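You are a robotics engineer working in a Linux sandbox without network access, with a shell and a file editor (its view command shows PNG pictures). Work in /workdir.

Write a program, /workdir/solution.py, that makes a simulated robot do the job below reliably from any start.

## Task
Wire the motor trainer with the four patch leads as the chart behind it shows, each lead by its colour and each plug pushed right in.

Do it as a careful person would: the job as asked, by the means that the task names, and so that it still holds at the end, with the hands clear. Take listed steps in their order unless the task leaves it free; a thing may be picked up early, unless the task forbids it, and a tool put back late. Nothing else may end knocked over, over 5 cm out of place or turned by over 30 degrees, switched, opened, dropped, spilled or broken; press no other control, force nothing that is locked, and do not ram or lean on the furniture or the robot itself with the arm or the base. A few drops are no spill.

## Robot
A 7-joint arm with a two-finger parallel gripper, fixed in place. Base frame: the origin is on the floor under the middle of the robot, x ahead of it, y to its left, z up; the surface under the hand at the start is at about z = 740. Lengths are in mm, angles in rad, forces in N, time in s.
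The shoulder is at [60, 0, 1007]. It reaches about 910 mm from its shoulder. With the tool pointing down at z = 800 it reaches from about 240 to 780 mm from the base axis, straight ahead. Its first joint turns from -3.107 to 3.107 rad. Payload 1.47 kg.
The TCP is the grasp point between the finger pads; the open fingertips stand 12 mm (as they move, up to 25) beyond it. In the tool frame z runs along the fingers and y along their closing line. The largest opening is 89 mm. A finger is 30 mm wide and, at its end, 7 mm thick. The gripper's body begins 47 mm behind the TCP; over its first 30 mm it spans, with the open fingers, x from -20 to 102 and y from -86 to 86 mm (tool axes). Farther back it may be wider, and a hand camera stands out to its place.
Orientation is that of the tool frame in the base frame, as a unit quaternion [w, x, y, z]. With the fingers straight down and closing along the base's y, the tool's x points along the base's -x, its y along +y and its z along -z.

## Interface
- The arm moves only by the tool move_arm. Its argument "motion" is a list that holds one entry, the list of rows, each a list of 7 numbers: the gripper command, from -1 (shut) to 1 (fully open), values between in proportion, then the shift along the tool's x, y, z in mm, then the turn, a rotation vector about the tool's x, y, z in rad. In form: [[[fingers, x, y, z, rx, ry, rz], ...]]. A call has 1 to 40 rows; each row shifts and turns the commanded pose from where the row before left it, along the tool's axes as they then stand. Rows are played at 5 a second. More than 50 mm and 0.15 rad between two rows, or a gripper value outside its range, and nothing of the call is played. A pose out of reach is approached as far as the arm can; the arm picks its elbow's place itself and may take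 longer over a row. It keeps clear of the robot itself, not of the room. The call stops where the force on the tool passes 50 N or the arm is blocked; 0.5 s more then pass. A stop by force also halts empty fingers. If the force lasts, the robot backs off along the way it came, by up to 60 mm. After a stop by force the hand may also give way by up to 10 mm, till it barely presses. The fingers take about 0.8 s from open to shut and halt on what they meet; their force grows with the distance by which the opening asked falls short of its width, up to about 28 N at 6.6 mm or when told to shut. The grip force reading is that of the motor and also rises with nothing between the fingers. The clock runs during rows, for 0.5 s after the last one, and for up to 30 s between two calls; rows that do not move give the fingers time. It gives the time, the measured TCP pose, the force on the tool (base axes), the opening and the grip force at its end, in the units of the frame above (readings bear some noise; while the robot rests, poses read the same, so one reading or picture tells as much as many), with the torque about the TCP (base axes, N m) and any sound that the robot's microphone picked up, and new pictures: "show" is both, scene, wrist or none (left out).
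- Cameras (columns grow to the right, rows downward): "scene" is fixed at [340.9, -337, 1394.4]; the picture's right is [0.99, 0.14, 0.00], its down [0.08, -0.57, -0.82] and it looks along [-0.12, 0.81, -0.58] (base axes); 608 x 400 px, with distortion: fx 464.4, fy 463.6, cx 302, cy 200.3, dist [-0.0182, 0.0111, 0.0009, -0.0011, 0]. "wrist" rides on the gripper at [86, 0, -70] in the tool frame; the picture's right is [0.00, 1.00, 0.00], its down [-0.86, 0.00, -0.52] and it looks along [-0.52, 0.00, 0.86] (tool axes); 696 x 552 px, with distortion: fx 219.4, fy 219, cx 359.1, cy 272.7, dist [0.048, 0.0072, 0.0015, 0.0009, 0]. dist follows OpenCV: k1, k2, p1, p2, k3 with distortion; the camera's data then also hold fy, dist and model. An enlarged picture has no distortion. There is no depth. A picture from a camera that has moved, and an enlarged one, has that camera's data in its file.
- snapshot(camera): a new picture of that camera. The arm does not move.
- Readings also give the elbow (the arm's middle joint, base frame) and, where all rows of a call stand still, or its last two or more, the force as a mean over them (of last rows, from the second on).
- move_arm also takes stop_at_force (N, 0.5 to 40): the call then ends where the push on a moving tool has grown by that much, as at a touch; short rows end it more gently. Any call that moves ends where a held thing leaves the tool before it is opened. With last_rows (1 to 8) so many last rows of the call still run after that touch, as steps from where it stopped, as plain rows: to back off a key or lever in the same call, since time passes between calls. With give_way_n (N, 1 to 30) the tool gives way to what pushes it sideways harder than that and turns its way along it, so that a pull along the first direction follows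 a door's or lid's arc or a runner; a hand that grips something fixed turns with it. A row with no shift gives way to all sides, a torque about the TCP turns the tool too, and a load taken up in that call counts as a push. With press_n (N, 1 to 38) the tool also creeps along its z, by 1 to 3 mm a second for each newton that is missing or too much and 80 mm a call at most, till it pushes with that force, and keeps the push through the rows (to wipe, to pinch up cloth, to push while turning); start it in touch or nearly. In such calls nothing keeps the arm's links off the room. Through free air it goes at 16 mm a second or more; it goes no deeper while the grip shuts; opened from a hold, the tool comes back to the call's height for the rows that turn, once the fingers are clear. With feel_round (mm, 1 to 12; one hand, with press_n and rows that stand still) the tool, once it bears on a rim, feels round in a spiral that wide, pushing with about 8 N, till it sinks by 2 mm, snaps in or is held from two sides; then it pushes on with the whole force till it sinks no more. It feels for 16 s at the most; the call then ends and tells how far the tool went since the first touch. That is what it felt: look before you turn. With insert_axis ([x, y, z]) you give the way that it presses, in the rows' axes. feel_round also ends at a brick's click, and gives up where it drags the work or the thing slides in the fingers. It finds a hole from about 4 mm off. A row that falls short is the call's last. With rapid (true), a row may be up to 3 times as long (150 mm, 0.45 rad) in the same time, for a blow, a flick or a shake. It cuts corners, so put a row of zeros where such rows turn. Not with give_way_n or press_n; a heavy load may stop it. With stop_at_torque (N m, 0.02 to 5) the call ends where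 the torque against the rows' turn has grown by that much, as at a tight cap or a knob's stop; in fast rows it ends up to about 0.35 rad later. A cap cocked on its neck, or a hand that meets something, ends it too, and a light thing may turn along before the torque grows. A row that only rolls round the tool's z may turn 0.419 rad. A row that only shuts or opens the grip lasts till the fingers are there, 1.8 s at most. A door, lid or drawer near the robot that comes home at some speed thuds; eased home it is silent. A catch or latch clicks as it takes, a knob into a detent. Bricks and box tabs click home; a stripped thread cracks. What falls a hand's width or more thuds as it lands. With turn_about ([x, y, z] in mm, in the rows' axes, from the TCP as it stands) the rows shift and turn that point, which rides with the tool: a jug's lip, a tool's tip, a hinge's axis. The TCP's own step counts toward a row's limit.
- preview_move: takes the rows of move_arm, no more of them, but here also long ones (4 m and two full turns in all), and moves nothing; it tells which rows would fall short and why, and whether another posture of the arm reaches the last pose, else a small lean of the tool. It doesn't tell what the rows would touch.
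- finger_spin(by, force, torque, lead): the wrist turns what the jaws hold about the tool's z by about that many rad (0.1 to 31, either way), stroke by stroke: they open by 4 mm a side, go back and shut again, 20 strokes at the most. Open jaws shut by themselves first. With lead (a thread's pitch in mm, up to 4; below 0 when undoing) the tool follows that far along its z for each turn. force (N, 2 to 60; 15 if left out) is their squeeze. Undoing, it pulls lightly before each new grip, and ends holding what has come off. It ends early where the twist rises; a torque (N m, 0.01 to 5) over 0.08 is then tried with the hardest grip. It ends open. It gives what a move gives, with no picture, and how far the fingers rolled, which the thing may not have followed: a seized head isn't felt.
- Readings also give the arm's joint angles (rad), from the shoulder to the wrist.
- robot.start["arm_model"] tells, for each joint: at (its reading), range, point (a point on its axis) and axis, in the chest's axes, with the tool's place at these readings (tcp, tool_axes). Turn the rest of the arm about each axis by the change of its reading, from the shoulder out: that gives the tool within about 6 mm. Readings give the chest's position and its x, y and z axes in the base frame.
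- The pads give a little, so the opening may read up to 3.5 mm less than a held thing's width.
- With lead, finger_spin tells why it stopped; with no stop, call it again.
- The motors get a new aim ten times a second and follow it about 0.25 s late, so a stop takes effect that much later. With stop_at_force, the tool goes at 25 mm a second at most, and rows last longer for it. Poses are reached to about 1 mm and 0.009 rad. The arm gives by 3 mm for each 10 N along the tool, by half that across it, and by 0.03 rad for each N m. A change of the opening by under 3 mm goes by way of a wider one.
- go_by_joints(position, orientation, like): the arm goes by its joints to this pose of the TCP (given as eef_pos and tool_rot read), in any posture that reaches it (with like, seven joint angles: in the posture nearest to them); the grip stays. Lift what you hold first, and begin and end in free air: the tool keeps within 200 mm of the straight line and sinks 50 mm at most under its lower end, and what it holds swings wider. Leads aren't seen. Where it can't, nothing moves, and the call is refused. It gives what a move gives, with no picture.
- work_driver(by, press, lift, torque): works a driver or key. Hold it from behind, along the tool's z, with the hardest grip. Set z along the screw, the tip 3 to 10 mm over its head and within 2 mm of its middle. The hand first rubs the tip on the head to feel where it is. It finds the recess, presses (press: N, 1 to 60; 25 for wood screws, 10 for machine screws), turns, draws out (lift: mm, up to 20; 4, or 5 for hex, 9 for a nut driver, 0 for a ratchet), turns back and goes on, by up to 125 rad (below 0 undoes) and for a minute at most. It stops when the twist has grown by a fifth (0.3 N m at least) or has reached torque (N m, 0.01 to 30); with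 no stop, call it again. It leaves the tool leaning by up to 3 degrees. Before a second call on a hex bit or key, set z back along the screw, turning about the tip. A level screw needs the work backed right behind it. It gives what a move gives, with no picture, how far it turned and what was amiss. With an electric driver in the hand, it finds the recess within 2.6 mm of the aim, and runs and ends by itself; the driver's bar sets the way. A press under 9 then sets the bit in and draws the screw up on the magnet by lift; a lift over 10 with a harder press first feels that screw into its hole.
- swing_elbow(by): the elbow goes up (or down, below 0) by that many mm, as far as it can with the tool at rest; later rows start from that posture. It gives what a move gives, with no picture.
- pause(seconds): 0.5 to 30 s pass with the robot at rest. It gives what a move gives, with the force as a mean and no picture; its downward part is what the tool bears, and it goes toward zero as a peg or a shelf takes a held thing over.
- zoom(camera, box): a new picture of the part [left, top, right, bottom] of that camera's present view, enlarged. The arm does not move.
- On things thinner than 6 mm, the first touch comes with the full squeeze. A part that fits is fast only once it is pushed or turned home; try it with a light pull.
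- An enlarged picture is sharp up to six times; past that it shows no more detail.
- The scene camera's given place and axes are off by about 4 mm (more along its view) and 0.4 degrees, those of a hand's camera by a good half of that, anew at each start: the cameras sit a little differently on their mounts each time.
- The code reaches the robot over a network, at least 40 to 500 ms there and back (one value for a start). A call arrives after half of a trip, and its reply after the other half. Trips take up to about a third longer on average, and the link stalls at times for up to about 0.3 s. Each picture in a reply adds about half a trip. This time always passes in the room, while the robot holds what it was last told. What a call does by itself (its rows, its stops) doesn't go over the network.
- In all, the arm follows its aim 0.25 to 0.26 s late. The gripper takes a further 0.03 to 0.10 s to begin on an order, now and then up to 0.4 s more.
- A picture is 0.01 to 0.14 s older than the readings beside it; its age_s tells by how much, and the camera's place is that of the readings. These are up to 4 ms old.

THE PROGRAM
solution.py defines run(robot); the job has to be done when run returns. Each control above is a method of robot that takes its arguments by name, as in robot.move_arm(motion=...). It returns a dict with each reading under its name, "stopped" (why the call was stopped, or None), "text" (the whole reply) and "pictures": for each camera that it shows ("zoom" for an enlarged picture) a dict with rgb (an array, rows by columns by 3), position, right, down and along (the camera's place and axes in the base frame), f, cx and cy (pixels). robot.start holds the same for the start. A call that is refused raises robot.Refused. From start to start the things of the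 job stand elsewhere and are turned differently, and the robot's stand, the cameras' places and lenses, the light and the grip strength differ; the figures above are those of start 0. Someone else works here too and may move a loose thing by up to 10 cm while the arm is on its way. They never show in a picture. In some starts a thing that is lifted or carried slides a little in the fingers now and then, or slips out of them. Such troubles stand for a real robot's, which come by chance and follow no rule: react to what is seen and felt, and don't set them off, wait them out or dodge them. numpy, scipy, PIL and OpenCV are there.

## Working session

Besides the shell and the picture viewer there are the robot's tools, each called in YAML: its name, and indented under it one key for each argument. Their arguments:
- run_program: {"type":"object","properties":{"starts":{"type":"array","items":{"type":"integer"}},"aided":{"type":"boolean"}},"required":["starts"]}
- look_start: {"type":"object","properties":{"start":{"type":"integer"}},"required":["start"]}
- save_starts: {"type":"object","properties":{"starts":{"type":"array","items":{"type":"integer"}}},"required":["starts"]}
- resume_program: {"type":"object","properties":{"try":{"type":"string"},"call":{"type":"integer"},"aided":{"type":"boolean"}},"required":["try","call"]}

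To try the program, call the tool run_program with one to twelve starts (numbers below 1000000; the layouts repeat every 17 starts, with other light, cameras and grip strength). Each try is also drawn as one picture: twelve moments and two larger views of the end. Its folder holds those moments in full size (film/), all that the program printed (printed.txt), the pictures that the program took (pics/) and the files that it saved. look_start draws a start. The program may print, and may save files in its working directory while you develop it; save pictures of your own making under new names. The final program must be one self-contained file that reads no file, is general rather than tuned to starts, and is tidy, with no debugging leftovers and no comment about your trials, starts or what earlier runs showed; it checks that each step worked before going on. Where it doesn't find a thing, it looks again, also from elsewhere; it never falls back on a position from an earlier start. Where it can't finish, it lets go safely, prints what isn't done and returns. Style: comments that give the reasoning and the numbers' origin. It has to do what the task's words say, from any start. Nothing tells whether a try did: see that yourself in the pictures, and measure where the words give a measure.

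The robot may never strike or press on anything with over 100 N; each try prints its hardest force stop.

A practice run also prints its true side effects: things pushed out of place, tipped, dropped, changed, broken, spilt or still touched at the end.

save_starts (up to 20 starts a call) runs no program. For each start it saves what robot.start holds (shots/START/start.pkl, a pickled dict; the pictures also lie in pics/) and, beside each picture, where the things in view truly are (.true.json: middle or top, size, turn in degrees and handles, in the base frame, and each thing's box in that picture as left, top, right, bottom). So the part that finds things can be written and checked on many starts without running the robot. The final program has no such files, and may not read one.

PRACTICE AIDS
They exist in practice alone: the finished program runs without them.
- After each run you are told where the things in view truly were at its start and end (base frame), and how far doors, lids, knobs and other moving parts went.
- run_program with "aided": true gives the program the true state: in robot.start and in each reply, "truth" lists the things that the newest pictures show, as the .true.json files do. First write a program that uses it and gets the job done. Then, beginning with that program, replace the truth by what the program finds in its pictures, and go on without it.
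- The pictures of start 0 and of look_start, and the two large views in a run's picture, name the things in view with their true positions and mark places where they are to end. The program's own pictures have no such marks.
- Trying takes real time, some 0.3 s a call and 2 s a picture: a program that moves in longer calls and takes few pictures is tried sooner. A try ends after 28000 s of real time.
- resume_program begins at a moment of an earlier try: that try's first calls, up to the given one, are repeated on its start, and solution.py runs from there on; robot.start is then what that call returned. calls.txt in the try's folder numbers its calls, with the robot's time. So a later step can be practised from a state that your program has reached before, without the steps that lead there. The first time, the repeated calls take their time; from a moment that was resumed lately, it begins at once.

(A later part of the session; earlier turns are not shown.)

run_program:
  starts: [84,85,88,90,91]
  aided: true

```text
start 84: the program ran to its end; ended at 644 s after 276 calls; force stops 0; side effects: none; picture: runs/025_start84/film.png
truly, at the start (base frame, mm): red patch lead middle [364.0, 268.0, 746.0]; red patch plug middle [474.0, 295.0, 746.0], turned -97.0 degrees; red patch plug middle [453.0, 206.0, 746.0], turned -102.0 degrees; black patch lead middle [347.0, 260.0, 743.0]; black patch plug middle [429.0, 342.0, 746.0], turned -67.0 degrees; black patch plug middle [453.0, 254.0, 746.0], turned -67.0 degrees; yellow patch lead middle [365.0, -161.0, 743.0]; yellow patch plug middle [457.0, -99.0, 746.0], turned -80.0 degrees; yellow patch plug middle [472.0, -187.0, 746.0], turned -80.0 degrees; blue patch lead middle [323.0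, 97.0, 743.0]; blue patch plug middle [429.0, 131.0, 746.0], turned -96.0 degrees; blue patch plug middle [419.0, 41.0, 746.0], turned -96.0 degrees; processor module middle [390.0, 507.0, 761.0], turned -90.0 degrees; blue fuse middle [460.0, 471.0, 762.0], turned -90.0 degrees; encoder knob middle [390.0, 577.0, 768.0], turned -90.0 degrees; red fuse middle [460.0, 524.0, 762.0], turned -90.0 degrees
truly, at the end (base frame, mm): red patch lead middle [429.0, 207.0, 767.0]; red patch plug middle [524.0, 280.0, 782.0], turned -90.0 degrees; red patch plug middle [524.0, 155.0, 782.0], turned -90.0 degrees; black patch lead middle [429.0, 184.0, 769.0]; black patch plug middle [524.0, 235.0, 782.0], turned -90.0 degrees; black patch plug middle [524.0, 110.0, 782.0], turned -90.0 degrees; yellow patch lead middle [431.0, -25.0, 771.0]; yellow patch plug middle [524.0, 60.0, 782.0], turned -90.0 degrees; yellow patch plug middle [524.0, -110.0, 782.0], turned -90.0 degrees; blue patch lead middle [425.0, -24.0, 766.0]; blue patch plug middle [524.0, 15.0, 782.0], turned -90.0 degrees; blue patch plug middle [524.0, -65.0, 782.0], turned -90.0 degrees; wiring chart middle [749.0, 93.0, 915.0], turned -90.0 degrees
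truly, parts that move: brown kit box inner wall turns from 90 (shut) to 0 (open) degrees: -0 at the start, -0 to -0 on the way, -0 at the end
INJ-left blue; blu-p; blu7; blu6; red1; red3; yel-p; yel8; yel5; bla4; bla2; All four leads are plugged in as the chart shows. END 8

start 85: the program ran to its end; ended at 936 s after 410 calls; force stops 0; side effects: none; picture: runs/025_start85/film.png
truly, at the start (base frame, mm): red patch lead middle [241.0, 325.0, 744.0]; red patch plug middle [275.0, 430.0, 746.0], turned -42.0 degrees; red patch plug middle [342.0, 370.0, 746.0], turned -42.0 degrees; black patch lead middle [159.0, 420.0, 743.0]; black patch plug middle [148.0, 530.0, 746.0], turned -18.0 degrees; black patch plug middle [233.0, 502.0, 746.0], turned -18.0 degrees; yellow patch lead middle [427.0, 168.0, 743.0]; yellow patch plug middle [398.0, 275.0, 746.0], turned -9.0 degrees; yellow patch plug middle [487.0, 261.0, 746.0], turned -9.0 degrees; blue patch lead middle [281.0, 317.0, 743.0]; blue patch plug middle [314.0, 423.0, 746.0], turned -42.0 degrees; blue patch plug middle [382.0, 363.0, 746.0], turned -42.0 degrees; wiring chart middle [504.0, 628.0, 915.0], turned -46.0 degrees
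truly, at the end (base frame, mm): red patch lead middle [240.0, 481.0, 779.0]; red patch plug middle [208.0, 604.0, 782.0], turned -44.0 degrees; red patch plug middle [297.0, 516.0, 782.0], turned -44.0 degrees; black patch lead middle [216.0, 459.0, 764.0]; black patch plug middle [240.0, 572.0, 782.0], turned -45.0 degrees; black patch plug middle [328.0, 484.0, 782.0], turned -45.0 degrees; yellow patch lead middle [350.0, 363.0, 779.0]; yellow patch plug middle [363.0, 449.0, 782.0], turned -46.0 degrees; yellow patch plug middle [483.0, 329.0, 782.0], turned -46.0 degrees; blue patch lead middle [355.0, 316.0, 772.0]; blue patch plug middle [396.0, 417.0, 782.0], turned -45.0 degrees; blue patch plug middle [452.0, 360.0, 782.0], turned -45.0 degrees; wiring chart middle [504.0, 628.0, 915.0], turned -46.0 degrees
truly, parts that move: brown kit box inner wall turns from 90 (shut) to 0 (open) degrees: -0 at the start, -0 to -0 on the way, -0 at the end
INJ-left blue; red-p; blu-TUG; blu6; blu-p; bla2; bla4; yel8; yel-TUG; yel-TUG; yel5; blu7; red-p; red3; red1; blu-TUG; blu6; All four leads are plugged in as the chart shows. END 8

start 88: the program ran to its end; ended at 686 s after 304 calls; force stops 0; side effects: none; picture: runs/025_start88/film.png
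truly, at the start (base frame, mm): red patch lead middle [389.0, 161.0, 743.0]; red patch plug middle [490.0, 205.0, 746.0], turned -91.0 degrees; red patch plug middle [489.0, 115.0, 746.0], turned -91.0 degrees; black patch lead middle [343.0, 384.0, 743.0]; black patch plug middle [453.0, 371.0, 746.0], turned -121.0 degrees; black patch plug middle [407.0, 294.0, 746.0], turned -121.0 degrees; yellow patch lead middle [237.0, 12.0, 741.0]; yellow patch plug middle [346.0, 32.0, 746.0], turned -104.0 degrees; yellow patch plug middle [324.0, -55.0, 746.0], turned -104.0 degrees; blue patch lead middle [379.0, -69.0, 743.0]; blue patch plug middle [448.0, 12.0, 746.0], turned -67.0 degrees; blue patch plug middle [483.0, -71.0, 746.0], turned -67.0 degrees; blue fuse middle [460.0, 471.0, 762.0], turned -90.0 degrees; processor module middle [390.0, 507.0, 761.0], turned -90.0 degrees; terminal plug middle [530.0, 471.0, 765.0], turned -90.0 degrees; red fuse middle [460.0, 524.0, 762.0], turned -90.0 degrees
truly, at the end (base frame, mm): red patch lead middle [427.0, 217.0, 767.0]; red patch plug middle [524.0, 280.0, 782.0], turned -90.0 degrees; red patch plug middle [524.0, 155.0, 782.0], turned -90.0 degrees; black patch lead middle [427.0, 172.0, 769.0]; black patch plug middle [524.0, 235.0, 782.0], turned -90.0 degrees; black patch plug middle [524.0, 110.0, 782.0], turned -90.0 degrees; yellow patch lead middle [431.0, -25.0, 771.0]; yellow patch plug middle [524.0, 60.0, 782.0], turned -90.0 degrees; yellow patch plug middle [524.0, -110.0, 782.0], turned -90.0 degrees; blue patch lead middle [431.0, -27.0, 769.0]; blue patch plug middle [524.0, 15.0, 782.0], turned -90.0 degrees; blue patch plug middle [524.0, -65.0, 782.0], turned -90.0 degrees; wiring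 chart middle [755.0, 107.0, 915.0], turned -89.0 degrees
truly, parts that move: brown kit box inner wall turns from 90 (shut) to 0 (open) degrees: -0 at the start, -0 to -0 on the way, -0 at the end
INJ-left blue; red3; red1; blu6; blu6; blu7; yel-p; yel5; yel8; bla-p; bla2; bla4; All four leads are plugged in as the chart shows. END 8

start 90: the program ran to its end; ended at 706 s after 302 calls; force stops 0; side effects: none; picture: runs/025_start90/film.png
truly, at the start (base frame, mm): red patch lead middle [276.0, 383.0, 743.0]; red patch plug middle [276.0, 494.0, 746.0], turned -24.0 degrees; red patch plug middle [358.0, 457.0, 746.0], turned -24.0 degrees; black patch lead middle [160.0, 488.0, 743.0]; black patch plug middle [171.0, 598.0, 746.0], turned -30.0 degrees; black patch plug middle [249.0, 553.0, 746.0], turned -30.0 degrees; yellow patch lead middle [496.0, 196.0, 743.0]; yellow patch plug middle [496.0, 306.0, 746.0], turned -24.0 degrees; yellow patch plug middle [578.0, 269.0, 746.0], turned -24.0 degrees; blue patch lead middle [400.0, 340.0, 743.0]; blue patch plug middle [437.0, 444.0, 746.0], turned -44.0 degrees; blue patch plug middle [502.0, 382.0, 746.0], turned -44.0 degrees; pocket multimeter middle [594.0, 96.0, 748.0], turned 43.0 degrees; servo carton middle [665.0, 167.0, 750.0], turned -41.0 degrees; brown kit box right front ear middle [692.0, -31.0, 741.0], turned to -0.0 degrees (shut 90.0, open 0.0)
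truly, at the end (base frame, mm): red patch lead middle [299.0, 520.0, 767.0]; red patch plug middle [314.0, 639.0, 782.0], turned -45.0 degrees; red patch plug middle [403.0, 551.0, 782.0], turned -45.0 degrees; black patch lead middle [313.0, 505.0, 769.0]; black patch plug middle [346.0, 608.0, 782.0], turned -45.0 degrees; black patch plug middle [434.0, 519.0, 782.0], turned -45.0 degrees; yellow patch lead middle [467.0, 356.0, 768.0]; yellow patch plug middle [470.0, 484.0, 782.0], turned -44.0 degrees; yellow patch plug middle [590.0, 364.0, 782.0], turned -45.0 degrees; blue patch lead middle [459.0, 354.0, 766.0]; blue patch plug middle [501.0, 452.0, 782.0], turned -45.0 degrees; blue patch plug middle [558.0, 396.0, 782.0], turned -45.0 degrees; wiring chart middle [557.0, 720.0, 915.0], turned -46.0 degrees
truly, parts that move: brown kit box right front ear turns from 90 (shut) to 0 (open) degrees: -0 at the start, -0 to -0 on the way, -0 at the end; brown kit box inner wall turns from 90 (shut) to 0 (open) degrees: -0 at the start, -0 to -0 on the way, -0 at the end
INJ-left yellow; red3; red-TUG; red1; yel8; yel5; blu7; blu-TUG; blu6; bla-p; bla4; bla2; All four leads are plugged in as the chart shows. END 8

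start 91: the program ran to its end; ended at 773 s after 346 calls; force stops 0; side effects: none; picture: runs/025_start91/film.png
truly, at the start (base frame, mm): red patch lead middle [296.0, 385.0, 744.0]; red patch plug middle [338.0, 490.0, 746.0], turned -46.0 degrees; red patch plug middle [406.0, 409.0, 746.0], turned -52.0 degrees; black patch lead middle [185.0, 512.0, 743.0]; black patch plug middle [167.0, 621.0, 746.0], turned -15.0 degrees; black patch plug middle [254.0, 598.0, 746.0], turned -15.0 degrees; yellow patch lead middle [491.0, 215.0, 743.0]; yellow patch plug middle [468.0, 323.0, 746.0], turned -12.0 degrees; yellow patch plug middle [556.0, 305.0, 746.0], turned -12.0 degrees; blue patch lead middle [374.0, 351.0, 743.0]; blue patch plug middle [376.0, 462.0, 746.0], turned -28.0 degrees; blue patch plug middle [458.0, 422.0, 746.0], turned -23.0 degrees; wiring chart middle [574.0, 694.0, 915.0], turned -45.0 degrees
truly, at the end (base frame, mm): red patch lead middle [266.0, 553.0, 767.0]; red patch plug middle [278.0, 674.0, 782.0], turned -45.0 degrees; red patch plug middle [367.0, 586.0, 782.0], turned -45.0 degrees; black patch lead middle [280.0, 537.0, 768.0]; black patch plug middle [310.0, 643.0, 782.0], turned -45.0 degrees; black patch plug middle [399.0, 555.0, 782.0], turned -45.0 degrees; yellow patch lead middle [431.0, 392.0, 768.0]; yellow patch plug middle [435.0, 519.0, 782.0], turned -44.0 degrees; yellow patch plug middle [554.0, 399.0, 782.0], turned -45.0 degrees; blue patch lead middle [425.0, 389.0, 766.0]; blue patch plug middle [466.0, 488.0, 782.0], turned -45.0 degrees; blue patch plug middle [523.0, 431.0, 782.0], turned -45.0 degrees; wiring chart middle [574.0, 694.0, 915.0], turned -45.0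 degrees
truly, parts that move: brown kit box inner wall turns from 90 (shut) to 0 (open) degrees: -0 at the start, -0 to -0 on the way, -0 at the end
INJ-left yellow; red-p; red3; yel8; yel5; blu7; blu6; bla-p; bla-p; bla-TUG; bla-p; bla4; bla2; red1; All four leads are plugged in as the chart shows. END 8
```

```bash
cd /workdir && cat build.sh && sh build.sh; wc -l src/*.py core.py; cat src/a_base.py src/b_trainer.py
```

```text
cat src/a_base.py src/b_trainer.py src/c_leads.py src/d_*.py src/e_arm.py src/f_*.py 2>/dev/null > core.py
cat core.py src/z_dbg.py > solution.py
   141 src/a_base.py
   192 src/b_trainer.py
   307 src/c_leads.py
    19 src/collect.py
   334 src/d_plan.py
   129 src/e_arm.py
   362 src/f_job.py
    48 src/z_dbg.py
  1465 core.py
  2997 total
"""Wire the motor trainer with its four patch leads, as the chart behind it shows.

The program finds the trainer, measures its sockets and reads the chart. Then it repeats:
survey the leads in 3-D with the wrist camera, plan an order in which no lead hangs over a
plug that is still to be picked up, and move one plug. It ends when a survey shows all eight
plugs right in.

Most lengths are in the bench frame (mm): x along the trainer's face, from the supply to the
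motor; y into the face, so the leads lie at y < 0; z up from the bench top. A heading is the
direction of a plug's pin, or of the hand that holds it: 0 at the face, positive to the left.
"""
from collections import Counter, defaultdict, namedtuple
from functools import lru_cache
from itertools import combinations, permutations

import cv2
import numpy as np
from scipy import ndimage
from scipy.optimize import least_squares, minimize
from scipy.sparse.csgraph import connected_components
from scipy.spatial import cKDTree
from scipy.spatial.transform import Rotation

BENCH_Z = 740.0                 # from the task's text; the wrist camera refines it

# The trainer's three boxes, measured by triangulation with the wrist camera.
BOXES = (("SUPPLY", -267, -123), ("DRIVER", -98, 98), ("MOTOR", 123, 267))
SOCKET_X = np.array([-240.0, -195, -150, -70, -25, 25, 70, 150, 195, 240])
SOCKET_NAMES = ("5 V", "12 V", "GND", "V+", "GND", "M1", "M2", "A", "B", "TACH")
SOCKET_Z = 42.0
BOX_HEIGHT = 90.0

# A plug along its axis, from the middle of its 30 x 12 x 12 mm body, measured likewise.
PIN_TIP, BODY_HALF, SLEEVE_END, PLUG_RADIUS = 33.0, 15.0, -28.0, 6.0
CABLE_LENGTH = 290.0
COLOURS = ("red", "yellow", "blue", "black")     # black last: the others' shadows mimic it

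# The wrist camera in the tool frame, from the robot's data (columns: right, down, along).
CAMERA_AT = np.array([86.0, 0.0, -70.0])
CAMERA_AXES = np.array([[0, 1, 0], [-0.8557, 0, -0.5175], [-0.5175, 0, 0.8557]]).T
OPENING = 21.0                  # to straddle a plug with 4.5 mm to spare on each side
TIGHT_OPENING = 18.0            # 3 mm to spare, where things lie close
CABLE_OPENING = 15.0            # a cable is 5 mm thick, and curved
MOST_ASKEW = 0.55               # rad: the closing pads still turn a plug by that much
GRIP_BACK = 6.0                 # behind the body's middle, so the fingers end short of the face
UP = np.array([0.0, 0.0, 1.0])


class Trouble(Exception):
    """A step did not work."""


def turn(heading, pitch=0.0, roll=0.0):
    """Axes whose y points along the heading, raised by pitch and rolled about itself."""
    return Rotation.from_euler("ZXY", [heading, pitch, roll]).as_matrix()


def forward(heading):
    return np.array([-np.sin(heading), np.cos(heading), 0.0])


def heading_of(direction):
    return np.arctan2(-direction[..., 0], direction[..., 1])


def hand_axes(heading, lean=0.0):
    """Fingers down, camera behind them: it then sees a held plug's pin and the socket."""
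    return turn(heading, lean) @ np.array([[0.0, -1, 0], [-1, 0, 0], [0, 0, -1]])


def wrap(angle):
    return (angle + np.pi) % (2 * np.pi) - np.pi


def plane_grid(origin, across, along, columns, rows):
    """Points of a plane as an array of rows x columns x 3."""
    return (np.asarray(origin, float) + np.multiply.outer(columns, across)[None]
            + np.multiply.outer(rows, along)[:, None])


class Frame:
    """A frame given by its origin and axes in the robot's base frame."""

    def __init__(self, origin=(0, 0, 0), heading=0.0):
        self.origin, self.axes = np.array(origin, float), turn(heading)
        self.heading = heading

    def local(self, point):
        return (np.asarray(point, float) - self.origin) @ self.axes

    def base(self, point):
        return self.origin + self.axes @ point

    def moved(self, shift, angle):
        return Frame(self.base(np.asarray(shift, float)), self.heading + angle)


class View:
    """A picture with its camera's place and axes."""

    def __init__(self, picture, at, axes):
        self.picture, self.rgb, self.at, self.axes = picture, picture["rgb"], at, axes
        self.lens = np.array([[picture["f"], 0, picture["cx"]],
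                              [0, picture.get("fy", picture["f"]), picture["cy"]], [0, 0, 1]])
        self.dist = np.array(picture.get("dist", np.zeros(5)), float)

    @classmethod
    def as_given(cls, picture, frame):
        axes = np.stack([picture[k] for k in ("right", "down", "along")], 1)
        axes = Rotation.from_matrix(frame.axes.T @ axes).as_matrix()
        return cls(picture, frame.local(picture["position"]), axes)

    def project(self, points):
        seen = (np.asarray(points, float) - self.at) @ self.axes
        depth = np.maximum(seen[..., 2], 1.0)
        x, y = (np.clip(seen[..., i] / depth, -5, 5) for i in (0, 1))
        k1, k2, p1, p2, k3 = self.dist
        r2 = x * x + y * y
        gain = 1 + r2 * (k1 + r2 * (k2 + r2 * k3))
        bent = np.stack([x * gain + 2 * p1 * x * y + p2 * (r2 + 2 * x * x),
                         y * gain + p1 * (r2 + 2 * y * y) + 2 * p2 * x * y], -1)
        return bent * np.diag(self.lens)[:2] + self.lens[:2, 2]

    def rays(self, pixels):
        pixels = np.asarray(pixels, float)
        flat = cv2.undistortPointsIter(pixels.reshape(-1, 1, 2), self.lens, self.dist, None, None,
                                       (cv2.TERM_CRITERIA_COUNT, 20, 0))[:, 0]
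        rays = np.c_[flat, np.ones(len(flat))] @ self.axes.T
        rays /= np.linalg.norm(rays, axis=1, keepdims=True)
        return rays.reshape(pixels.shape[:-1] + (3,))

    def shows(self, points):
        pixels = self.project(points)
        return ((pixels >= 0) & (pixels <= np.array(self.rgb.shape[1::-1]) - 1)).all(-1)

    def sample(self, image, grid, outside=0):
        """What an image of this view's size shows at a grid of points."""
        return cv2.remap(image, self.project(grid).astype(np.float32), None, cv2.INTER_LINEAR,
                         borderValue=outside)


# ---------------------------------------------------------------- the trainer and the chart

FACE_GREY, HEADER_BLUE, INK = (165, 160, 155), (25, 50, 110), (25, 25, 25)


def ring_colour(socket):
    if SOCKET_NAMES[socket] == "GND":
        return INK
    return (150, 24, 24) if "V" in SOCKET_NAMES[socket] else (198, 193, 188)


def face_drawing():
    """The three front faces, 540 x 90 mm at 4 px/mm."""
    image = np.full((360, 2160, 3), (45, 47, 52), np.uint8)

    def pixel(x, z):
        return int(round(4 * (x + 270))), int(round(4 * (BOX_HEIGHT - z)))

    def write(words, x, z, colour):
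        scale = 1.6 if words == "TACH" else 2.0
        (width, height), _ = cv2.getTextSize(words, 0, scale, 8)
        column, row = pixel(x, z)
        cv2.putText(image, words, (column - width // 2 + 4, row + height // 2 - 2), 0, scale,
                    colour, 8)

    for name, left, right in BOXES:
        cv2.rectangle(image, pixel(left, 0), pixel(right, 72), FACE_GREY, -1)
        cv2.rectangle(image, pixel(left, 72), pixel(right, BOX_HEIGHT), HEADER_BLUE, -1)
        write(name, (left + right) / 2, 81, FACE_GREY)
    for socket, x in enumerate(SOCKET_X):
        cv2.circle(image, pixel(x, SOCKET_Z), 36, ring_colour(socket), -1)
        cv2.circle(image, pixel(x, SOCKET_Z), 36, INK, 2)
        cv2.circle(image, pixel(x, SOCKET_Z), 10, INK, -1)
        write(SOCKET_NAMES[socket], x, 60, INK)
    return image


def tones(rgb):
    """Log brightness and two log colour ratios: gain and colour cast only add constants."""
    log = np.log(rgb.astype(np.float32) + 8)
    return np.stack([log.mean(-1), 1.5 * (log[..., 0] - log[..., 1]),
                     1.5 * (log[..., 2] - log[..., 1])], -1)


def find_board(view, pattern, step, row_places, headings, xs, ys):
    """Where a flat pattern that stands on the bench matches the view best.

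    The pattern's columns are `step` mm apart, as are the xs, and its rows lie at row_places
    (y, z). Returns the correlation, the pattern's middle and its heading.
    """
    pattern = tones(pattern)
    pattern -= pattern.mean((0, 1))
    pattern /= np.linalg.norm(pattern)
    image = tones(cv2.GaussianBlur(view.rgb, (0, 0), 0.8))
    outside = tuple(map(float, image.mean((0, 1))))
    rows, width = pattern.shape[:2]

    def window_sums(values):
        total = np.cumsum(values, 1, dtype=float)
        total = np.concatenate([0 * total[:, :1], total], 1)
        return total[:, width:] - total[:, :-width]

    best = (-1.0, None, None)
    for heading in headings:
        axes = turn(heading)
        grid = plane_grid((0, 0, 0), axes[:, 0], axes[:, 1], xs, ys)
        product = total = squares = 0
        for (y, z), row in zip(row_places, pattern):
            seen = view.sample(image, grid + axes @ [0, y, z], outside)
            product = product + cv2.matchTemplate(seen, row[None], cv2.TM_CCORR)
            total, squares = total + seen, squares + seen * seen
        spread = (window_sums(squares) - window_sums(total) ** 2 / (rows * width)).sum(-1)
        score = product / np.sqrt(np.maximum(spread, 10))
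        score[ys < view.at @ axes[:, 1] + 50] = 0        # seen edge-on or from behind
        i, j = np.unravel_index(score.argmax(), score.shape)
        if score[i, j] > best[0]:
            best = (score[i, j], axes @ [xs[j] + step * (width - 1) / 2, ys[i], 0], heading)
    return best


def find_trainer(view, near=None):
    """The bench frame to about a centimetre, from a view in the base frame, or None."""
    rows = [(0, BENCH_Z + BOX_HEIGHT - 4.5 - 9 * i) for i in range(10)]

    def search(step, headings, xs, ys):
        pattern = cv2.resize(face_drawing(), (540 // step, 10), interpolation=cv2.INTER_AREA)
        return find_board(view, pattern, step, rows, headings, np.arange(*xs, step), ys)

    # First coarsely, over all that faces the robot within its reach, then finely.
    if near:
        middle, heading = near.origin, near.heading
    else:
        _, middle, heading = search(10, np.radians(np.arange(-210, 31, 2.0)), (-700, 700),
                                    np.arange(300, 900, 6))
    x, y, _ = middle @ turn(heading)
    score, middle, heading = search(4, heading + np.radians(np.arange(-3, 3.1, 0.5)),
                                    (x - 340, x + 340), np.arange(y - 30, y + 30, 2))
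    # The trainer correlates at about 0.8, the rest of the room at about 0.3.
    return Frame(middle + BENCH_Z * UP, heading) if score > 0.55 else None


def find_rings(view, reach):
    """(socket, pixel) for each socket ring seen clearly within `reach` mm of its place."""
    span = np.arange(-48, 49) / 4
    radius = np.hypot(*np.meshgrid(span, span))
    wide = np.arange(-48 - 4 * reach, 49 + 4 * reach) / 4
    found = []
    for socket, x in enumerate(SOCKET_X):
        grid = plane_grid((x, 0, SOCKET_Z), (1, 0, 0), UP, wide, wide)
        if not view.shows(grid[::len(wide) - 1, ::len(wide) - 1]).all():
            continue
        ring = np.full(radius.shape + (3,), FACE_GREY, np.float32)
        for limit, colour in ((9, 40), (8.4, ring_colour(socket)), (3.2, 120), (2.5, 15)):
            ring[radius < limit] = colour
        score = cv2.matchTemplate(view.sample(view.rgb.astype(np.float32), grid),
                                  cv2.GaussianBlur(ring, (0, 0), 2), cv2.TM_CCOEFF_NORMED)
        i, j = np.unravel_index(score.argmax(), score.shape)
        # A ring in plain view correlates at 0.85 or more, a half hidden one at about 0.5.
        if score[i, j] < 0.75 or not (0 < i < 8 * reach and 0 < j < 8 * reach):
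            continue
        dz, dx = (0.5 * (a - c) / (a - 2 * b + c)
                  for a, b, c in (score[i - 1:i + 2, j], score[i, j - 1:j + 2]))
        found.append((socket, view.project(grid[i + 48, j + 48] + [dx / 4, 0, dz / 4])))
    return found


def calibrate(arm, shots):
    """Fit the bench frame and the wrist camera's mount to the socket rings in (picture, TCP)s.

    Tells whether enough rings agree. The mount is known to about 2 mm and 0.004 rad
    beforehand, which holds the fit where the views say little.
    """
    for reach in (14, 4):
        rings = [find_rings(arm.wrist_view(*shot), reach) for shot in shots]
        if sum(map(len, rings)) < 15:
            return False

        def misses(guess):
            frame, gaps = arm.frame.moved(guess[:3], guess[3]), []
            for shot, found in zip(shots, rings):
                if found:
                    view = arm.wrist_view(*shot, frame, guess[4:])
                    sockets = np.array([(SOCKET_X[s], 0, SOCKET_Z) for s, _ in found])
                    gaps.append(np.cross(view.rays([p for _, p in found]), sockets - view.at))
            return np.r_[np.concatenate(gaps).ravel(), guess[4:7] / 4, guess[7:] / 0.008]

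        fit = least_squares(misses, np.r_[np.zeros(4), arm.mount_error], loss="soft_l1",
                            f_scale=0.2, x_scale="jac")
        arm.frame, arm.mount_error = arm.frame.moved(fit.x[:3], fit.x[3]), fit.x[4:]
    return np.median(np.abs(fit.fun)) < 0.5


def colour_of(light):
    """Index into COLOURS for RGB values given relative to a grey surround."""
    red, green, blue = np.moveaxis(np.log(light + 0.06), -1, 0)
    # A lead's brightest channel is e^1.5 times its darkest; half covered, still e^0.5.
    return np.select([blue - red > 0.38, (red - blue > 0.38) & (red + blue < 2 * green),
                      red - green > 0.33], [2, 1, 0], 3)


def read_chart(view):
    """{colour: its two sockets, left first} from a view in the bench frame, or None.

    The chart leans back by 30 degrees on a foot 90 mm high. It draws the boxes at 0.738 of
    their width, and each lead as a line that runs down from its sockets. Rows are mm up
    the chart: headers 223 to 249, panels from 145, sockets at 168.
    """
    scale, slope = 0.738, np.array([0, 0.5, 0.866])
    drawing = np.full((105, 408, 3), (198, 193, 188), np.uint8)         # rows 255 down to 150
    for _, left, right in BOXES:
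        columns = slice(round(204 + scale * left), round(204 + scale * right))
        drawing[6:, columns], drawing[6:32, columns] = FACE_GREY, (55, 75, 125)
    for socket, x in enumerate(SOCKET_X):
        cv2.circle(drawing, (round(204 + scale * x), 87), 8, ring_colour(socket), -1)
    score, middle, heading = find_board(
        view, cv2.resize(drawing, (136, 15), interpolation=cv2.INTER_AREA), 3,
        [(90 * UP + (251.5 - 7 * i) * slope)[1:] for i in range(15)],
        np.radians(np.arange(-12, 12.1, 1.5)), np.arange(-400, 400, 3), np.arange(60, 240, 3))
    if score < 0.55:
        return None
    axes, wiring = turn(heading), {colour: [] for colour in COLOURS}
    for socket, x in enumerate(SOCKET_X):
        grid = plane_grid(middle + 90 * UP, axes[:, 0], axes @ slope,
                          scale * x + np.arange(-12, 13), np.arange(129, 140))
        across = view.sample(view.rgb, grid).mean(0)
        light = across / np.percentile(across, 70, axis=0)
        darkest = light[light.min(1).argmin()]
        if darkest.min() < 0.75:
            wiring[COLOURS[colour_of(darkest)]].append(socket)
    return wiring if all(len(pair) == 2 for pair in wiring.values()) else None
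```

```bash
cd /workdir && cat src/c_leads.py
```

```text
# ---------------------------------------------------------------- seeing the leads

# at: the middle of the body; socket: the one that its pin is in, if any.
Plug = namedtuple("Plug", "colour at heading pitch socket", defaults=(0.0, None))

# What the hand covers in a wrist picture with the fingers up to 25 mm open, as tangents.
HAND_OUTLINE = np.array([(-0.2, 0.04), (0.2, 0.04), (0.36, 0.42), (0.95, 0.68), (1.6, 1.4),
                         (-1.6, 1.4), (-0.95, 0.68), (-0.36, 0.42)])
FREE_BENCH = (322, 283)         # free of other things: 55 mm past the trainer's ends, 283 before it
WHOLE_BENCH = (400, 330)
GOOD_FIT = 0.3                  # a plug in plain view fits with 0.9, a mere cable with about 0
BODY_CORNERS = np.array([(x, y, z) for x in (-5.7, 5.7) for y in (-15, 15) for z in (-5.7, 5.7)])
PIN = np.array([(x, y, 0) for x in (-2, 2) for y in (18, 23, 28, PIN_TIP)])
SLEEVE_RIM = np.array([(radius * np.cos(a), y, radius * np.sin(a))
                       for y, radius in ((-15, 4.5), (-30, 2.3)) for a in np.arange(6) * np.pi / 3])


class Overhead:
    """A wrist view redrawn on the bench top at 1 px/mm, sorted into bare bench and leads.

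    What is neither stays unknown, as does all outside the area (|x|, -y at most).
    """

    def __init__(self, view, area=FREE_BENCH):
        self.at, self.corner = view.at, -np.array(area)
        grid = plane_grid((0, 0, 0), (1, 0, 0), (0, 1, 0), np.arange(-area[0], area[0]),
                          np.arange(-area[1], 40))
        clear = np.ones(view.rgb.shape[:2], np.float32)
        cv2.fillPoly(clear, [(HAND_OUTLINE * view.lens[0, 0] + view.lens[:2, 2]).astype(int)], 0)
        # Farther than 65 degrees from straight below, a cable is thinner than two pixels.
        seen = (view.sample(clear, grid) > 0.99) & (np.linalg.norm(grid - self.at, axis=-1)
                                                   < 2.4 * self.at[2])
        # The faces are plain up to 29 mm, under the rings, but for the seam at their foot.
        on_face = self.at + (grid - self.at) * (self.at[1] / np.minimum(self.at[1] - grid[..., 1:2], -1))
        seen &= (grid[..., 1] < -3) | ((np.abs(on_face[..., 2] - 17) < 12) & np.any(
            [(left + 4 < on_face[..., 0]) & (on_face[..., 0] < right - 4) for _, left, right in BOXES], 0))
        rgb = view.sample(view.rgb.astype(np.float32), grid)
        light = rgb / np.median(rgb[seen], axis=0) if seen.any() else rgb
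        # The ratio of brightest to darkest channel is 1 on the bench and e^1.5 on a lead.
        vivid = np.log((light.max(-1) + 0.06) / (light.min(-1) + 0.06))
        coloured = np.clip((vivid - 0.35) / 0.4, 0, 1)
        # The black lead has 0.25 of the ground's brightness, shadows 0.5 or more. The ground
        # is what remains without the dark things up to 27 mm wide.
        grey = light.max(-1)
        ground = cv2.morphologyEx(cv2.blur(grey, (3, 3)), cv2.MORPH_CLOSE, np.ones((27, 27)))
        grey = grey / np.clip(ground, 0.5, 1.1)
        black = np.clip((0.54 - grey) / 0.16, 0, 1) * (1 - cv2.dilate(coloured, np.ones((5, 5))))
        # A sheen on a black plug's top is as light as a shadow, but has black on both sides.
        disc = cv2.getStructuringElement(cv2.MORPH_ELLIPSE, (13, 13))
        sheen = cv2.morphologyEx(black, cv2.MORPH_CLOSE, disc) * (grey < 0.85)
        black = np.maximum(black, 0.5 * sheen * (1 - coloured))
        seen &= ground > 0.5
        self.seen, kind = np.float32(seen), colour_of(light)
        self.leads = np.dstack([seen * (black if colour == "black" else coloured * (kind == i))
                                for i, colour in enumerate(COLOURS)]).astype(np.float32)
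        self.bare = np.float32(seen * (1 - coloured) * (1 - sheen) * np.clip((grey - 0.42) / 0.25, 0, 1))
        # Where leads cross, colour bleeds into black, so brightness tells which is in front.
        dark = (grey < 0.42) & (cv2.dilate(black * (grey < 0.35), np.ones((13, 13))) > 0.9) & (vivid < 0.7)
        purple = light[..., ::2].min(-1) > 1.3 * light[..., 1]
        self.front = np.select([~seen, dark, (coloured > 0.9) & (grey > 0.5) & ~purple],
                               [-1, COLOURS.index("black"), kind], -1)

    def project(self, points):
        gain = self.at[2] / (self.at[2] - points[..., 2:])
        return self.at[:2] + (points[..., :2] - self.at[:2]) * gain - self.corner

    def level(self, image, corner, size, step, z):
        """What an image of this view shows on a level grid at the height z."""
        gain = step * self.at[2] / (self.at[2] - z)
        column, row = self.project(np.array([*corner, z]))
        return cv2.warpAffine(image, np.array([[gain, 0, column], [0, gain, row]]), size,
                              flags=cv2.INTER_LINEAR | cv2.WARP_INVERSE_MAP)


class PlugFit:
    """Fits a plug's outline to the pixels of its colour near a place, in several views."""

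    def __init__(self, views, colour, near):
        self.colour, self.near, self.patches = colour, near, []
        for view in views:
            middle = np.round(view.project(np.asarray(near, float)))
            shift = np.c_[np.eye(2), 60 - middle]
            leads, bare, seen = (cv2.warpAffine(image, shift, (120, 120))
                                 for image in (view.leads, view.bare, view.seen))
            if seen[45:75, 45:75].mean() > 0.3:
                # Sums along the rows turn a sum over an area into one round its outline.
                sums = np.cumsum(np.dstack([leads[..., COLOURS.index(colour)], bare, seen]), 1)
                self.patches.append((view, middle - 59.5, sums))

    def covered(self, pose):
        """The pixels within the outline, over all views: of own colour, bare, and in all."""
        total = np.zeros(3)
        axes = turn(*pose[3:])
        for view, corner, sums in self.patches:
            body, sleeve = (cv2.convexHull((view.project(pose[:3] + part @ axes.T) - corner)
                                           .astype(np.float32)) for part in (BODY_CORNERS, SLEEVE_RIM))
            overlap = cv2.intersectConvexConvex(body, sleeve)[1]
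            for outline, sign in ((body, 1), (sleeve, 1), (overlap, -1)):
                if outline is not None:
                    total += sign * sum_within(outline[:, 0], sums)
        return total

    def gain(self, pose):
        if np.linalg.norm(pose[:3] - self.near) > 25 or abs(pose[4]) > 1.5:     # off the patches
            return -1e9
        own, bare, _ = self.covered(np.asarray(pose, float))
        return own - 1.5 * bare

    def refine(self, pose, free=(0, 1, 2, 3, 4)):
        """The best plug near a pose (x, y, z, heading, pitch), and how well it fits, up to 1."""
        steps = np.diag([2.5, 2.5, 2.5, 0.15, 0.15])[list(free)]
        simplex = np.vstack([np.zeros(len(free)), np.eye(len(free))])
        best = minimize(lambda k: -self.gain(pose + k @ steps), simplex[0], method="Nelder-Mead",
                        options=dict(initial_simplex=simplex, xatol=0.04, fatol=1))
        pose = pose + best.x @ steps
        own, bare, seen = self.covered(pose)
        fit = (own - bare) / max(seen, 150)
        return Plug(self.colour, pose[:3], wrap(pose[3]), pose[4]), fit


def sum_within(outline, row_sums):
    """The sums of an image's channels within a polygon (Green's theorem)."""
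    edges = np.roll(outline, -1, 0) - outline
    points = outline[:, None] + edges[:, None] * ((np.arange(80, dtype="f") + 0.5) / 80)[:, None]
    values = cv2.remap(row_sums, points, None, cv2.INTER_LINEAR, borderMode=cv2.BORDER_REPLICATE)
    return np.abs(edges[:, 1] @ values.mean(1))


class Survey:
    """The leads in 3-D: the points of each, and its plugs."""

    CORNER, SIZE, STEP, HEIGHTS = np.array([-400, -330]), (400, 164), 2, np.arange(2, 90, 2)

    def __init__(self, views):
        self.views = views
        self.points, self.loose, self.plugged = {}, [], {}
        support = self.carve()
        for index, colour in enumerate(COLOURS):
            solid = support[..., index] > 0
            points = self.places(np.argwhere(solid))
            self.find_plugged(colour, points)
            self.find_loose(colour, solid, points)
            pins = [plug.at + PIN @ turn(plug.heading, plug.pitch).T for plug in self.plugs(colour)]
            self.points[colour] = np.vstack([self.without_ghosts(points, support[..., index][solid]), *pins])

    def plugs(self, colour=None):
        return [plug for plug in [*self.plugged.values(), *self.loose]
                if colour in (None, plug.colour)]

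    def places(self, cells):
        return np.c_[self.CORNER + self.STEP * cells[:, :0:-1], self.HEIGHTS[cells[:, 0]]] * 1.0

    def carve(self):
        """A cell is a lead's if two views show its colour there and hardly any the bench."""
        support = []
        for z in self.HEIGHTS:
            grid = (self.CORNER, self.SIZE, self.STEP, z)
            own = sum(view.level(view.leads, *grid) for view in self.views)
            bare = sum(view.level(view.bare, *grid) ** 2 for view in self.views)[..., None]
            support.append((own - bare) * ((own > 1.5) & (own > 3.5 * bare)))
        return np.array(support)

    def without_ghosts(self, points, support):
        """Rays to different parts of a lead also cross in mid-air. A true point is the best
        supported one on its ray in most views; of equals the lowest, as leads sag."""
        support = support - 0.015 * points[:, 2]
        votes = np.zeros(len(points))
        for view in self.views:
            pixels = np.round(view.project(points)).astype(int)
            inside = np.flatnonzero(((pixels >= 0) & (pixels < view.bare.shape[::-1])).all(1))
            columns, rows = pixels[inside].T
            best = np.zeros(view.bare.shape)
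            np.maximum.at(best, (rows, columns), support[inside])
            best = cv2.dilate(best, np.ones((3, 3)))[rows, columns]
            votes[inside] += view.leads[rows, columns].sum(1) * np.where(support[inside] > best - 0.4, 1, -1)
        points = points[votes > 0]
        points = points[cKDTree(points).query_ball_point(points, 8, return_length=True) >= 4]
        # Specks smaller than a centimetre of cable are shadows.
        tree = cKDTree(points)
        parts = connected_components(tree.sparse_distance_matrix(tree, 12, output_type="coo_matrix"))[1]
        return points[np.bincount(parts)[parts] >= 20]

    def find_plugged(self, colour, points):
        for socket, x in enumerate(SOCKET_X):
            rear = np.array([x, -2 * BODY_HALF, SOCKET_Z])
            if (np.linalg.norm((points - rear) / (7, 14, 7), axis=1) < 1).sum() > 30:
                plug, fit = PlugFit(self.views, colour, rear).refine(
                    np.array([x, -BODY_HALF, SOCKET_Z, 0, 0]), free=[1])
                if fit > GOOD_FIT:
                    self.plugged[socket] = plug._replace(socket=socket)

    def find_loose(self, colour, solid, points):
        """Fit plugs where the lead is thick: a cable fills a fifth of a 10 mm cube."""
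        def merit(result):
            # In a crowd an outline also fits back to front, or on two cables side by side.
            # A true plug has its colour behind the sleeve, and none at the pin.
            plug, fit = result
            marks = plug.at + np.outer((-42, 28), turn(plug.heading, plug.pitch)[:, 1])
            behind, ahead = np.linalg.norm(points[:, None] - marks, axis=-1).min(0) < 5
            return fit + 0.15 * behind - 0.15 * ahead

        fill = ndimage.uniform_filter(solid.astype(np.float32), 5, mode="constant")
        cells = np.argwhere(fill > 0.6)
        thick = self.places(cells[np.argsort(-fill[fill > 0.6])])
        plugs = self.plugs(colour)
        for plug in plugs:
            thick = thick[np.linalg.norm(thick - plug.at, axis=1) > 30]
        found = []
        while len(thick) and len(found) < 8 and len(plugs) < 2:
            distance = np.linalg.norm(thick - thick[0], axis=1)
            middle = thick[distance < 26].mean(0)
            fitter = PlugFit(self.views, colour, middle)
            heading = max(np.arange(12) * np.pi / 12, key=lambda h: fitter.gain([*middle, h, 0]))
            found.append(max((fitter.refine(np.array([*middle, h, 0]))
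                              for h in (heading, heading - np.pi)), key=merit))
            thick = thick[(distance > 16) & (np.linalg.norm(thick - found[-1][0].at, axis=1) > 26)]
        self.dbg = getattr(self, "dbg", []) + found #DBG
        for plug, fit in sorted(found, key=merit, reverse=True):
            apart = all(np.linalg.norm(plug.at - other.at) > 11 for other in self.plugs())
            if fit > GOOD_FIT and apart and len(self.plugs(colour)) < 2:
                self.loose.append(plug)

    def cable(self, plug):
        """Points of the cable from a plug's sleeve on, 8 mm apart, as far as it can be followed."""
        way = -turn(plug.heading, plug.pitch)[:, 1]
        path, hidden = [plug.at - (SLEEVE_END + 8) * way, plug.at - SLEEVE_END * way], 0
        points = self.points[plug.colour]
        while hidden < 8 and len(path) < CABLE_LENGTH / 8 + 2:
            ahead = path[-1] + 8 * way / np.linalg.norm(way)
            near = points[np.linalg.norm((points - ahead) / (1, 1, 2), axis=1) < 6 + hidden]
            path.append(near.mean(0) if len(near) else ahead)
            way, hidden = path[-1] - path[-3], 0 if len(near) else hidden + 1
        return np.array(path[1:max(len(path) - hidden, 5)])

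    @lru_cache(maxsize=12)
    def crossings(self, upper, lower):
        """The places (x, y) where one lead interrupts another, which shows on both sides."""
        reaches = np.round(np.outer((7, 13, 20), np.exp(1j * np.arange(24) * np.pi / 24))).ravel()
        down, right = reaches.real.astype(int), reaches.imag.astype(int)
        places = []
        for view in self.views:
            pixels = np.argwhere(view.front == COLOURS.index(upper))
            rows, columns = pixels.T[..., None] + 20
            below = np.pad(view.leads[..., COLOURS.index(lower)] > 0.9, 20)
            between = below[rows + down, columns + right] & below[rows - down, columns - right]
            # A lead that merely runs between two strands has bare bench beside it.
            bare = np.pad(view.bare > 0.9, 20)
            for sign in (0.5, -0.5):
                between &= ~bare[rows + np.int32(sign * down), columns + np.int32(sign * right)]
            places.append(pixels[between.any(1), ::-1] + view.corner)
        return np.vstack(places)

    def layering(self, plug, colour):
        """For each point of a plug's cable: 1 where the lead of this colour lies on it, -1
        where that lead lies under it, else 0. A crossing shows as 30 pixels or more."""
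        cable = self.cable(plug)[:, :2]
        under, over = (cKDTree(self.crossings(*pair)).query_ball_point(cable, 22, return_length=True)
                       for pair in ((colour, plug.colour), (plug.colour, colour)))
        meeting = cKDTree(self.points[colour][:, :2]).query(cable)[0] < 8
        return meeting * np.clip((under - over) / 30, -1, 1)

    def pinned(self, plug, colour):
        """How much the lead of this colour holds a plug down, from 0 to 1: the more, the
        nearer to the plug it lies on its cable."""
        layering = self.layering(plug, colour)
        return (layering * (1 - 8 * np.arange(len(layering)) / CABLE_LENGTH)).max(initial=0)


class Held:
    """Where a plug is in the fingers, from an enlarged wrist picture in the hand's frame.

    That frame has the TCP as its origin, y ahead and z up. The pads fix the plug sideways, but
    it can slide and tilt between them. The camera looks along the slit between the pads and
    gives two sight lines: to the body's front edge, and to where the sleeve is 6.5 mm thick.
    """

    FRONT_EDGE, NECK = np.array([14.5, 5.6]), np.array([-23.6, 0.0])

    def __init__(self, view, colour):
        angles = np.radians(np.arange(30, 66, 0.05))                    # down from the camera
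        self.camera = view.at[1:]
        rays = np.c_[np.zeros(len(angles)), np.cos(angles), -np.sin(angles)]
        depths = (view.at[2] + 20) / np.sin(angles)                     # to the plug's usual axis
        slit = (view.at * (0, 1, 1) + depths[:, None] * rays)[:, None] + np.outer(np.arange(-45, 46) / 10, (1, 0, 0))
        light = view.sample(view.rgb, slit) / np.percentile(view.rgb, 80, axis=(0, 1))
        own = (light.min(-1) < 0.5) & (colour_of(light) == COLOURS.index(colour))
        self.dbg = (view.sample(view.rgb, slit), own) #DBG
        widths = ndimage.median_filter(own.sum(1) / 10, 9)
        runs, count = ndimage.label(ndimage.binary_closing(widths > 6.5, np.ones(25)))
        if not count:
            raise Trouble("no plug shows in the fingers")
        self.sights = angles[runs == 1 + np.bincount(runs)[1:].argmax()][[0, -1]]

    def pose(self, known, value):
        """(tip ahead, tip up, pitch), given one more measure: the `height` of the body's
        middle, or the `reach` of the pin's tip."""
        def misses(guess):
            cos, sin = np.cos(guess[2]), np.sin(guess[2])
            marks = np.array([self.FRONT_EDGE, self.NECK, (0, 0)]) - (PIN_TIP, 0)
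            marks = guess[:2] + marks @ [[cos, sin], [-sin, cos]]
            ahead, up = (marks[:2] - self.camera).T
            return [*(125 * (np.arctan2(-up, ahead) - self.sights)),
                    (marks[2, 1] if known == "height" else guess[0]) - value]

        return least_squares(misses, [PIN_TIP + GRIP_BACK, -20, 0], x_scale=[1, 1, 0.03]).x
```

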